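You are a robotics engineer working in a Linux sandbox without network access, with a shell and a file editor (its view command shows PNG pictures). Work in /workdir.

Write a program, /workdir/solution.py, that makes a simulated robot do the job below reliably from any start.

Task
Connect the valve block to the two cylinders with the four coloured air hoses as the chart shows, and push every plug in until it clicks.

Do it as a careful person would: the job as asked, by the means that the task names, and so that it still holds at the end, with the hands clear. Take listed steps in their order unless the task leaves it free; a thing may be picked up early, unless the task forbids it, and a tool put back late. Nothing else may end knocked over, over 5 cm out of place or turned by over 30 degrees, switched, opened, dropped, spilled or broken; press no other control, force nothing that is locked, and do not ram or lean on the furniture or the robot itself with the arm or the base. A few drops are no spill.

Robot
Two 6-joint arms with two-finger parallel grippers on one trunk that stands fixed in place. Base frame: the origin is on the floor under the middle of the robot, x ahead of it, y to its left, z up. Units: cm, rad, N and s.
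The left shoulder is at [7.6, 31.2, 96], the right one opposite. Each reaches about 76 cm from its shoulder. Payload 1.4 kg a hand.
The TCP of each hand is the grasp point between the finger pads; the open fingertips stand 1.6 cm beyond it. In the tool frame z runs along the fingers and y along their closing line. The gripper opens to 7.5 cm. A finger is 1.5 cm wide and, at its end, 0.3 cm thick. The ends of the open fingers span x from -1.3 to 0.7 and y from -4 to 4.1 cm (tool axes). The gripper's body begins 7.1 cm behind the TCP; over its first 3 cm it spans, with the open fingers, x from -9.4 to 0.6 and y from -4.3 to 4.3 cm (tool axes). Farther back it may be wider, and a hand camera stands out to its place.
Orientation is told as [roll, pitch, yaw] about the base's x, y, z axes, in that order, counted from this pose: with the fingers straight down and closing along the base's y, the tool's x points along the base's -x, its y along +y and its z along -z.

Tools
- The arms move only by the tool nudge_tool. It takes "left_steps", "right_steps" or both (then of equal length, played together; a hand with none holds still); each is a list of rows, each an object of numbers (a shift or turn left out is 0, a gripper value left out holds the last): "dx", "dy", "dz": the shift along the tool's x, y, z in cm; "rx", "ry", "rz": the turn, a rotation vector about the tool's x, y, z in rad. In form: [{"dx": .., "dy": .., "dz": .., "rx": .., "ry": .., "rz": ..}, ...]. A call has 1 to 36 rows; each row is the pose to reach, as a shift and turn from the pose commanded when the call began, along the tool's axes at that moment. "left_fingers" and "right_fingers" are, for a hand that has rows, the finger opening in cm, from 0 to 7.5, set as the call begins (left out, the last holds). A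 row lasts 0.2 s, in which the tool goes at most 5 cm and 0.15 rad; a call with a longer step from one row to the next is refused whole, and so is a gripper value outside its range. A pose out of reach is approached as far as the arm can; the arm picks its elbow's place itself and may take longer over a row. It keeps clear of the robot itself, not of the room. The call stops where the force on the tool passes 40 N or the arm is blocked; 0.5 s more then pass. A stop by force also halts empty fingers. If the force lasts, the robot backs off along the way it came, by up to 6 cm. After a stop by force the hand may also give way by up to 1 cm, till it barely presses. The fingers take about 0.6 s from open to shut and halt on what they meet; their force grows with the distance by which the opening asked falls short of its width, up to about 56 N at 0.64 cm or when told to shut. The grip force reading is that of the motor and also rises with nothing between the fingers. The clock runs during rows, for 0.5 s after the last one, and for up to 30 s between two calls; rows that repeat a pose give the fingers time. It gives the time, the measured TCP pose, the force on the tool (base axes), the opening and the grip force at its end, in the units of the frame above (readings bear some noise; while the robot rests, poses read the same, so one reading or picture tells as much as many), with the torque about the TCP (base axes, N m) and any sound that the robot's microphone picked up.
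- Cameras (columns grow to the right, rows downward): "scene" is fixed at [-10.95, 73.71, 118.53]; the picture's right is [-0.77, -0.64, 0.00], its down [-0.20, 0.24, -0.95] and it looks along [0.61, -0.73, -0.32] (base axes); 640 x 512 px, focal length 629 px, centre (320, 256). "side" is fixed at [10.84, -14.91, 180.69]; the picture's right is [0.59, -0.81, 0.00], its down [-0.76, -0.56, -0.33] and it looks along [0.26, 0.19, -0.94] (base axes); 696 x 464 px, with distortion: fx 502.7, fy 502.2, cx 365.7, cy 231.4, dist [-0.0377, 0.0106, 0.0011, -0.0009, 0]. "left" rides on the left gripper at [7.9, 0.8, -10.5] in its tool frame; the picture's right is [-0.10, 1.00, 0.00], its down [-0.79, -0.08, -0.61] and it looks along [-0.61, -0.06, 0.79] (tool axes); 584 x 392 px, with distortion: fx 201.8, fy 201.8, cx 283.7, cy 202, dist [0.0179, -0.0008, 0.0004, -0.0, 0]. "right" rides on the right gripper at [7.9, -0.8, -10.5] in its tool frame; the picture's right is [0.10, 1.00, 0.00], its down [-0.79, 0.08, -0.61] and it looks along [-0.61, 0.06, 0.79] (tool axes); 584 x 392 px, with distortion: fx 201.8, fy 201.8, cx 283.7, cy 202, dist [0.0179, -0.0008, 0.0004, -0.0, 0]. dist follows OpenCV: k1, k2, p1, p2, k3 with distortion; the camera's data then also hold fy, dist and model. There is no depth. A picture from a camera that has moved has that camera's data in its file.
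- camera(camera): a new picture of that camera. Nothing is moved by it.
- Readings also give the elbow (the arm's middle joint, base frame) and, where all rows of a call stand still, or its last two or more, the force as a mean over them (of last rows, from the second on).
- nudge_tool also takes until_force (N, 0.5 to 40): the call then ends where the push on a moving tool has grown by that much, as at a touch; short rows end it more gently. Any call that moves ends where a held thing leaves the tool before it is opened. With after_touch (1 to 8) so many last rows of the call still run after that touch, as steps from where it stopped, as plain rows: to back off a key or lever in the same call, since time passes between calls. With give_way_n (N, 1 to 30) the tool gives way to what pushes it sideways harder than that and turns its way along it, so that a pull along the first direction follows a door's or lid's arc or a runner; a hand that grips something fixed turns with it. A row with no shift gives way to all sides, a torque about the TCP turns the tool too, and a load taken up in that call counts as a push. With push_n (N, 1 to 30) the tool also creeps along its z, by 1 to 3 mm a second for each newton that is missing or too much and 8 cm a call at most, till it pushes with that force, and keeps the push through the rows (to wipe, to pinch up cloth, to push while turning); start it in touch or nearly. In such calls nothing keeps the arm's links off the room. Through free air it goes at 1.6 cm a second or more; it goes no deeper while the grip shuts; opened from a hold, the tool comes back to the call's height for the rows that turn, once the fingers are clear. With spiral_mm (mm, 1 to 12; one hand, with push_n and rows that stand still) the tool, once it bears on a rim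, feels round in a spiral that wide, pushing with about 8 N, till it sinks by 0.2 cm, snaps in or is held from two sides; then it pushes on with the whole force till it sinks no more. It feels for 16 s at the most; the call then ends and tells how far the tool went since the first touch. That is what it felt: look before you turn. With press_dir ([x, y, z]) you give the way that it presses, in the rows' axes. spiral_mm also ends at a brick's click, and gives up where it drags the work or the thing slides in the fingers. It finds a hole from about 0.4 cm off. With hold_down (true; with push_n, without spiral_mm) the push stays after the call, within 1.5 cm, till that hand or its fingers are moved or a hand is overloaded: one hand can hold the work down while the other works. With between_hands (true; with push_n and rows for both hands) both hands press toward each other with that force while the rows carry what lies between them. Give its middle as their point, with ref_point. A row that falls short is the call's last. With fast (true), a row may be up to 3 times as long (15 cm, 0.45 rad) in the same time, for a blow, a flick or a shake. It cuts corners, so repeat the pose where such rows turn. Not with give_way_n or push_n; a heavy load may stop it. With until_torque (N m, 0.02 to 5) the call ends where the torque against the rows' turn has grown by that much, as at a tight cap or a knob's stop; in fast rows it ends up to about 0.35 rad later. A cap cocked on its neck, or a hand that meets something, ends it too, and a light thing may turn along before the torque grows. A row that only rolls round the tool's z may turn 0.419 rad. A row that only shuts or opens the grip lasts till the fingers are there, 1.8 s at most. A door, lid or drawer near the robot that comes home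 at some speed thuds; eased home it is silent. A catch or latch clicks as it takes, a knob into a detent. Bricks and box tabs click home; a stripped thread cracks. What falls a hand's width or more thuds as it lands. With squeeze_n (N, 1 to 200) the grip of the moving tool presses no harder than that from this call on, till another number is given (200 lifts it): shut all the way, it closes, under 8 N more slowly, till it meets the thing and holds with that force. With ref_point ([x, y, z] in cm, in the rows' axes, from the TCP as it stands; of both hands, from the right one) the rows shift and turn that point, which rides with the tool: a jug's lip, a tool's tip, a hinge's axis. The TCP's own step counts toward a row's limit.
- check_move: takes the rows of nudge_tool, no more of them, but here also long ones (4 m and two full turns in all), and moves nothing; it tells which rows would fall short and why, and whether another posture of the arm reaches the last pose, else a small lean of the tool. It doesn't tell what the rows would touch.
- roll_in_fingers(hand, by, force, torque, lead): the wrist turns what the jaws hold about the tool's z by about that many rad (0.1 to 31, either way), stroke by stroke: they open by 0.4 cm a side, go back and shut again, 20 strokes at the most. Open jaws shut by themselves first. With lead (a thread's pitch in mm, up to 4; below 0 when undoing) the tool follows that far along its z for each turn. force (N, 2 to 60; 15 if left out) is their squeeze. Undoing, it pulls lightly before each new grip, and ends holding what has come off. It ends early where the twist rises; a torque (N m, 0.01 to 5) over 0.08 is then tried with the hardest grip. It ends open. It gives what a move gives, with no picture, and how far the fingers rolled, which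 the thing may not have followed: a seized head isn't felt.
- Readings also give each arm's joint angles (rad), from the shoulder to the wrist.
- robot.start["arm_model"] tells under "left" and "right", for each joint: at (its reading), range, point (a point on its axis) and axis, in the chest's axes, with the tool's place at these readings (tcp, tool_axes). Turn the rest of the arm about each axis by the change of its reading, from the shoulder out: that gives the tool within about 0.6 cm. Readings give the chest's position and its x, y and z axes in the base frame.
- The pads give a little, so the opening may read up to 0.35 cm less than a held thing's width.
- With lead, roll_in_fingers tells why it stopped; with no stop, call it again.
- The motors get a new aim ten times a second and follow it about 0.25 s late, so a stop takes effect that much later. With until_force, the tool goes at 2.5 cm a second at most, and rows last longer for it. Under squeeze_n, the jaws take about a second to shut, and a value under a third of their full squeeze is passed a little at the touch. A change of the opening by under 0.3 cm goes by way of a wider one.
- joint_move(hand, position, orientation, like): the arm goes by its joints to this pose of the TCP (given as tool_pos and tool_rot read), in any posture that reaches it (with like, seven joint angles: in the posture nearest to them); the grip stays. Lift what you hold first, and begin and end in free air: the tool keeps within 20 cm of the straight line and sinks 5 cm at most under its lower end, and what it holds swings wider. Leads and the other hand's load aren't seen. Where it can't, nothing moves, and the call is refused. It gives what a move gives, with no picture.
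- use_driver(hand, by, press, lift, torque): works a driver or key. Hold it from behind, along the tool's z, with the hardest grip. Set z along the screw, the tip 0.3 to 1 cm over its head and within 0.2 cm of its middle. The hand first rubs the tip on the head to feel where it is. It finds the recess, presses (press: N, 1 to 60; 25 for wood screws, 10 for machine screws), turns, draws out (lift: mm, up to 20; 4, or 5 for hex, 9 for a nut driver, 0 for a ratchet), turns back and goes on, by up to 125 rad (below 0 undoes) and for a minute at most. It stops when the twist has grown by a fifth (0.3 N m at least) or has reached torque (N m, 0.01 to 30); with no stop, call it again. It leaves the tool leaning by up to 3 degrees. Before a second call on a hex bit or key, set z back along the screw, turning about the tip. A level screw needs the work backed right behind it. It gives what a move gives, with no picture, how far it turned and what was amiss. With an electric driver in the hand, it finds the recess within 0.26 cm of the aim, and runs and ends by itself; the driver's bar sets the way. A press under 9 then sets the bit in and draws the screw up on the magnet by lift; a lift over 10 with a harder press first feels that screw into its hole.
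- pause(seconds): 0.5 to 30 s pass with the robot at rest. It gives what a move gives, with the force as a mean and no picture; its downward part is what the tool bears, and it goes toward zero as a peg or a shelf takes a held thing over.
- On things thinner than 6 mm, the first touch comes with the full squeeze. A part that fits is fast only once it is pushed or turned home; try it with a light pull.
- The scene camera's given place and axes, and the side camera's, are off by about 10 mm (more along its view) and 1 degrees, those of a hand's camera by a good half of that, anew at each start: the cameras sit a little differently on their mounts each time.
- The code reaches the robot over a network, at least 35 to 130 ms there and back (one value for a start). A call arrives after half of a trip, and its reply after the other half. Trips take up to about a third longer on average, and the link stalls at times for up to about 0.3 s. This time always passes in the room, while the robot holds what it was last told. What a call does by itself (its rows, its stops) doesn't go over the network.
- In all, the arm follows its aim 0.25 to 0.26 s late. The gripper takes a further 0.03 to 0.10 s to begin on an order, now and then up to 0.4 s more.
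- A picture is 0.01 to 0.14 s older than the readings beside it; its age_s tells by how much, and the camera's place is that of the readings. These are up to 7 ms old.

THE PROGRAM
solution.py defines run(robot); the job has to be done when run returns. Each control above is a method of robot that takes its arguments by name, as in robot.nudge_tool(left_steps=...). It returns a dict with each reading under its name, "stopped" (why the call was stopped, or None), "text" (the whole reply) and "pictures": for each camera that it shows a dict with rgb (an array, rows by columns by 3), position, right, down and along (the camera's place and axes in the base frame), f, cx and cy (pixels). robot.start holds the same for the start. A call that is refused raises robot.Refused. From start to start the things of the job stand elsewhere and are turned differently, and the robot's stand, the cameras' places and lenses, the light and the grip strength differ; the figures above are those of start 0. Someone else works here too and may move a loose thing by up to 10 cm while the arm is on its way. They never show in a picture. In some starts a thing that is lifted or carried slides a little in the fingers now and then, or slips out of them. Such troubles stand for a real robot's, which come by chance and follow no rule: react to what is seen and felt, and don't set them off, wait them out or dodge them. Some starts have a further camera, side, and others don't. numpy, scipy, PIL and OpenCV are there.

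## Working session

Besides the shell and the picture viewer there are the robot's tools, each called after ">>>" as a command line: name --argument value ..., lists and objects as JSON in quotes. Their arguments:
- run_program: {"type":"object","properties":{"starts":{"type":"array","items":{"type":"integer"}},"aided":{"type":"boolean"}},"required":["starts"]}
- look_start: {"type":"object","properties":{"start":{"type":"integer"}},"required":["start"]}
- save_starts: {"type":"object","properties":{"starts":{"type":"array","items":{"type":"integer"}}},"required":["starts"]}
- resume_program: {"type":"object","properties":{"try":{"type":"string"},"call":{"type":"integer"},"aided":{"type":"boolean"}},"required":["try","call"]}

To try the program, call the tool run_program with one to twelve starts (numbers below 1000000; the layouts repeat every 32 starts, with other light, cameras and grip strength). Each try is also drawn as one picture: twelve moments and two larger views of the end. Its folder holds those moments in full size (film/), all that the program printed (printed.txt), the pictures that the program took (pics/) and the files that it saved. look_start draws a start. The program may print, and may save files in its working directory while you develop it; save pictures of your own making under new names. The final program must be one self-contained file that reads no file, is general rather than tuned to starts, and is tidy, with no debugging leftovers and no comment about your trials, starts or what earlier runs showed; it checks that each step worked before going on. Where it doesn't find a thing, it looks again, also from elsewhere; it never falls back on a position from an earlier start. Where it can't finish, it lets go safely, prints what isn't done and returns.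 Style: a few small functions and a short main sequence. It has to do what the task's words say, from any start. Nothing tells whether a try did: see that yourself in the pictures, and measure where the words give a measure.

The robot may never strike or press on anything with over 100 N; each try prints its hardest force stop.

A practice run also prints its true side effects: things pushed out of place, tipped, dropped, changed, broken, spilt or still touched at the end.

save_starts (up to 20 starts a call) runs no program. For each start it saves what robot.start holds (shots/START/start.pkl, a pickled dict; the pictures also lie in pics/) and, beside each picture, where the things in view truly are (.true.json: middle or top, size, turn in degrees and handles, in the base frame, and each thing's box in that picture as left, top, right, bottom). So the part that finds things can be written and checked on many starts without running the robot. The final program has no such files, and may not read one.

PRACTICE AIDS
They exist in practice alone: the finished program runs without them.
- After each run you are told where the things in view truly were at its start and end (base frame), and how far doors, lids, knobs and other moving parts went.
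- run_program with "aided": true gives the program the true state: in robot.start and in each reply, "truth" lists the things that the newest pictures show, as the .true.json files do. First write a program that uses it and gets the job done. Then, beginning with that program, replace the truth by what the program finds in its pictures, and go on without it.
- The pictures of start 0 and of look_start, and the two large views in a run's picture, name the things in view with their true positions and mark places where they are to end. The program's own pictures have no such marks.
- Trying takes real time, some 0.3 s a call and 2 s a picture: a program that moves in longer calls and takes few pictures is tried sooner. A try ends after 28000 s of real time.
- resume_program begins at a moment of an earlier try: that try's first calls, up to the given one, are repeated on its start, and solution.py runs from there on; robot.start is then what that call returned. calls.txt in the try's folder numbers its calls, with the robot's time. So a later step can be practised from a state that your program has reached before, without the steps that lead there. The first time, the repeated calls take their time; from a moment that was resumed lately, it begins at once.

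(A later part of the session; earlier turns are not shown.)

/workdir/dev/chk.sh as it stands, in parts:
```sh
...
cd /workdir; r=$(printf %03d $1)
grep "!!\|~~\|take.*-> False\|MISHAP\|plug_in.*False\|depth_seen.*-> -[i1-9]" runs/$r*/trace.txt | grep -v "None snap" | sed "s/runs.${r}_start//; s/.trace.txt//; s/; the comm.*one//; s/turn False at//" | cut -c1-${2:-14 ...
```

View /workdir/dev/out/ends.png

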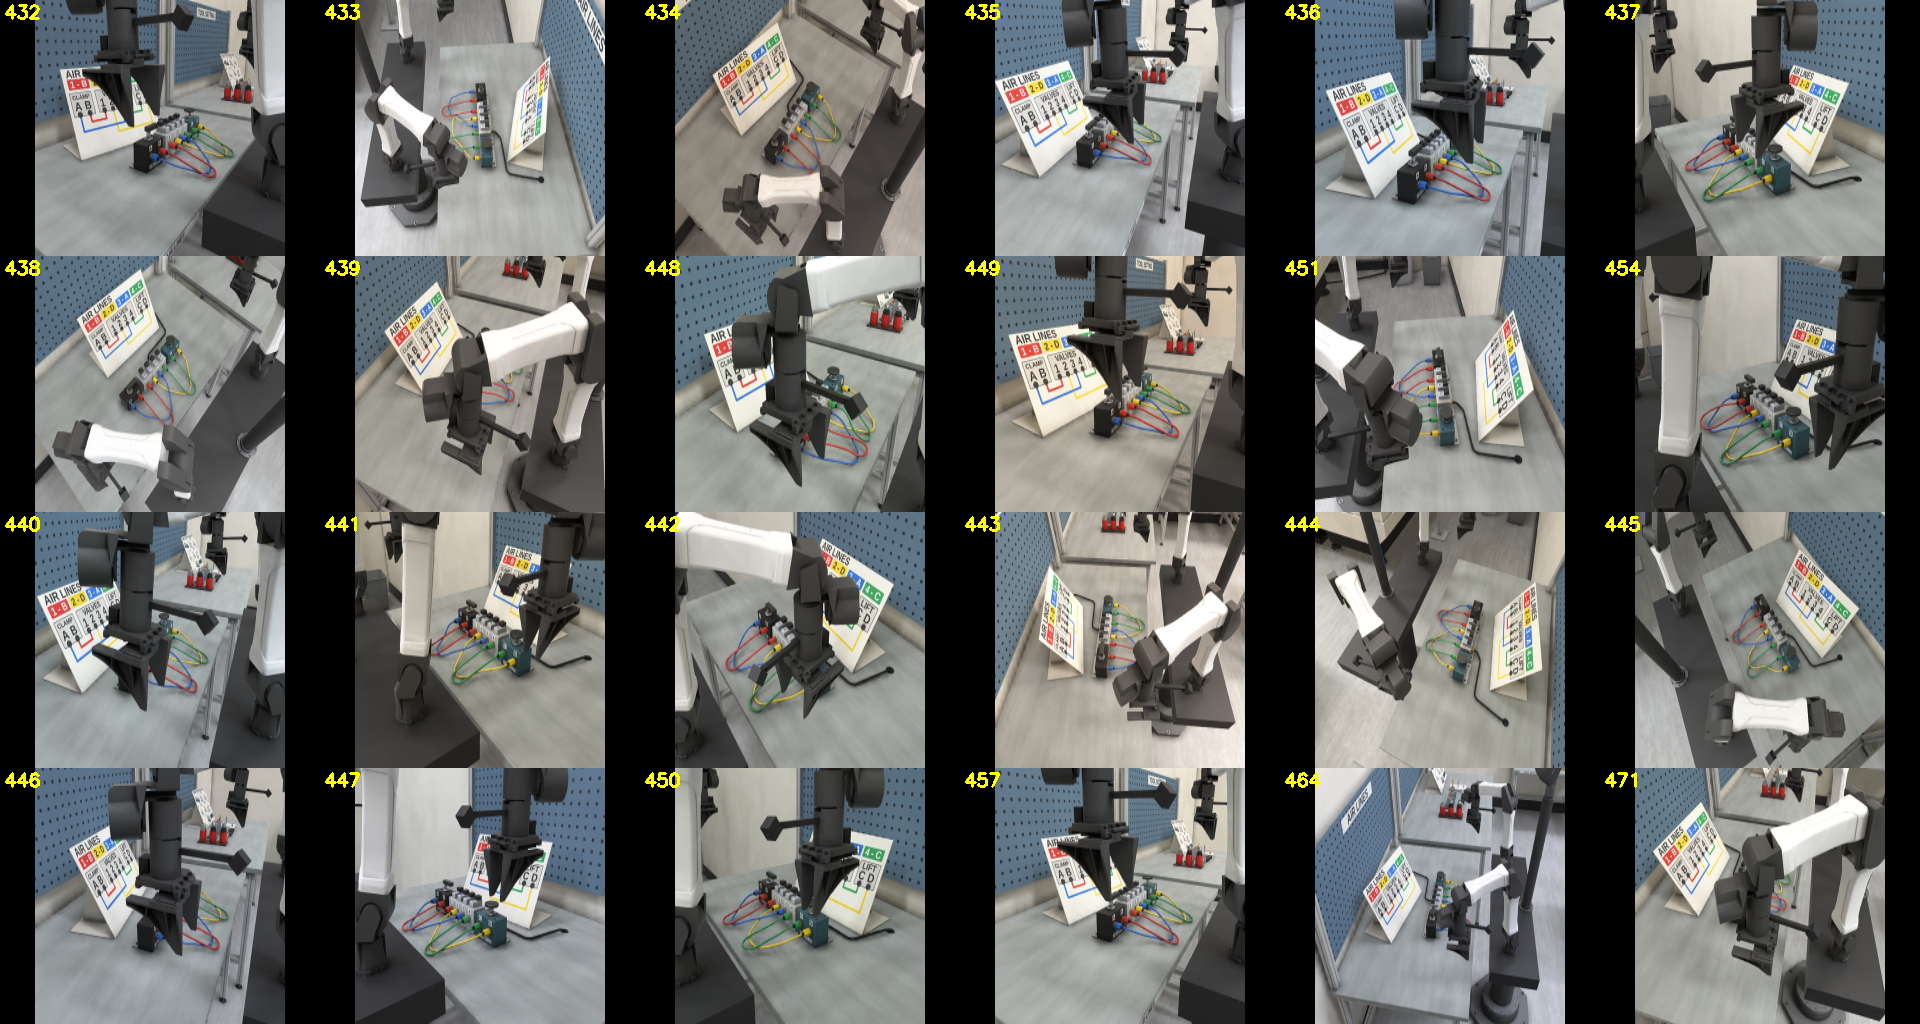

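```bash
cd /workdir && ls -d runs/0{37,38,39,41,52,55}_start* | wc -l; for k in "thud" "left the tool" "40 N\|force on the tool passed\|force passed" "blocked" "pop"; do echo "== $k"; grep -c "!!.*\($k\)" runs/0{37,38,39,41,52,55}_start*/trace.txt | grep -v ":0" | sed 's/runs.//; s/.trace.txt//' | tr '\n' ' '; echo; done; grep -h "!!" runs/0{37,38,39,41,52,55}_start*/trace.txt | grep -v "None snap\|None thud" | sed 's/.*!! //; s/in row [0-9]* ([a-z]* hand)//' | cut -c1-90 | sort | uniq -c | sort -rn | head -20
```

```text
72
== thud
037_start112:1 038_start137:1 039_start152:1 041_start240:1 052_start258:1 052_start336:1 055_start425:1 
== left the tool
037_start112:1 039_start144:1 039_start152:1 039_start162:1 041_start215:1 041_start311:1 052_start259:1 052_start336:1 055_start421:1 
== 40 N\|force on the tool passed\|force passed
039_start151:1 041_start279:2 
== blocked

== pop
041_start240:2 
      6 ['swing'] stopped : the held thing left the tool; the commanded pose is now the measured o
      5 SHORT ['take'] left h: row 1 (row 1: the arm would meet the robot's body; short by 0.4 cm 
      4 SHORT ['take'] left h: row 7 (row 7: the arm would meet the robot's body; short by 0.5 cm 
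      3 SHORT ['take'] left h: row 9 (row 9: the arm would meet the robot's body; short by 0.4 cm 
      3 SHORT ['take'] left h: row 1 (row 1: the arm would meet the robot's body; short by 0.3 cm 
      3 SHORT ['draw_out'] left h: row 5 (row 5: the arm would meet the robot's body; short by 0.5
      2 ['take'] stopped : the force on the tool passed its limit at 40 N (the readings are from a
      2 ['carry'] stopped : the held thing left the tool; the commanded pose is now the measured o
      2 SHORT ['take'] left h: row 7 (row 7: the arm would meet the robot's body; short by 1.5 cm 
      2 SHORT ['take'] left h: row 6 (row 6: the arm would meet the robot's body; short by 0.4 cm 
      2 SHORT ['lay_down'] left h: row 14 (row 14: the arm would meet the robot's body; short by 1
      2 SHORT ['lay_down'] left h: row 12 (row 12: the arm would meet the robot's body; short by 1
      2 SHORT ['lay_down'] left h: row 10 (row 10: the arm would meet the robot's body; short by 0
      2 SHORT ['draw_out'] left h: row 5 (row 5: the arm would meet the robot's body; short by 0.7
      2 SHORT ['draw_out'] left h: row 5 (row 5: the arm would meet the robot's body; short by 0.6
      2 SHORT ['draw_out'] left h: row 19 (row 19: the arm would meet the robot's body; short by 0
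      1 ['let_go'] stopped : the held thing left the tool; the commanded pose is now the measured 
      1 ['lay_down'] stopped : the force on the tool passed its limit at 40 N (the readings are fr
      1 ['lay_down'] stopped : the force on the tool changed by as much as was asked; the commande
      1 ['lay_down'] None pop
```

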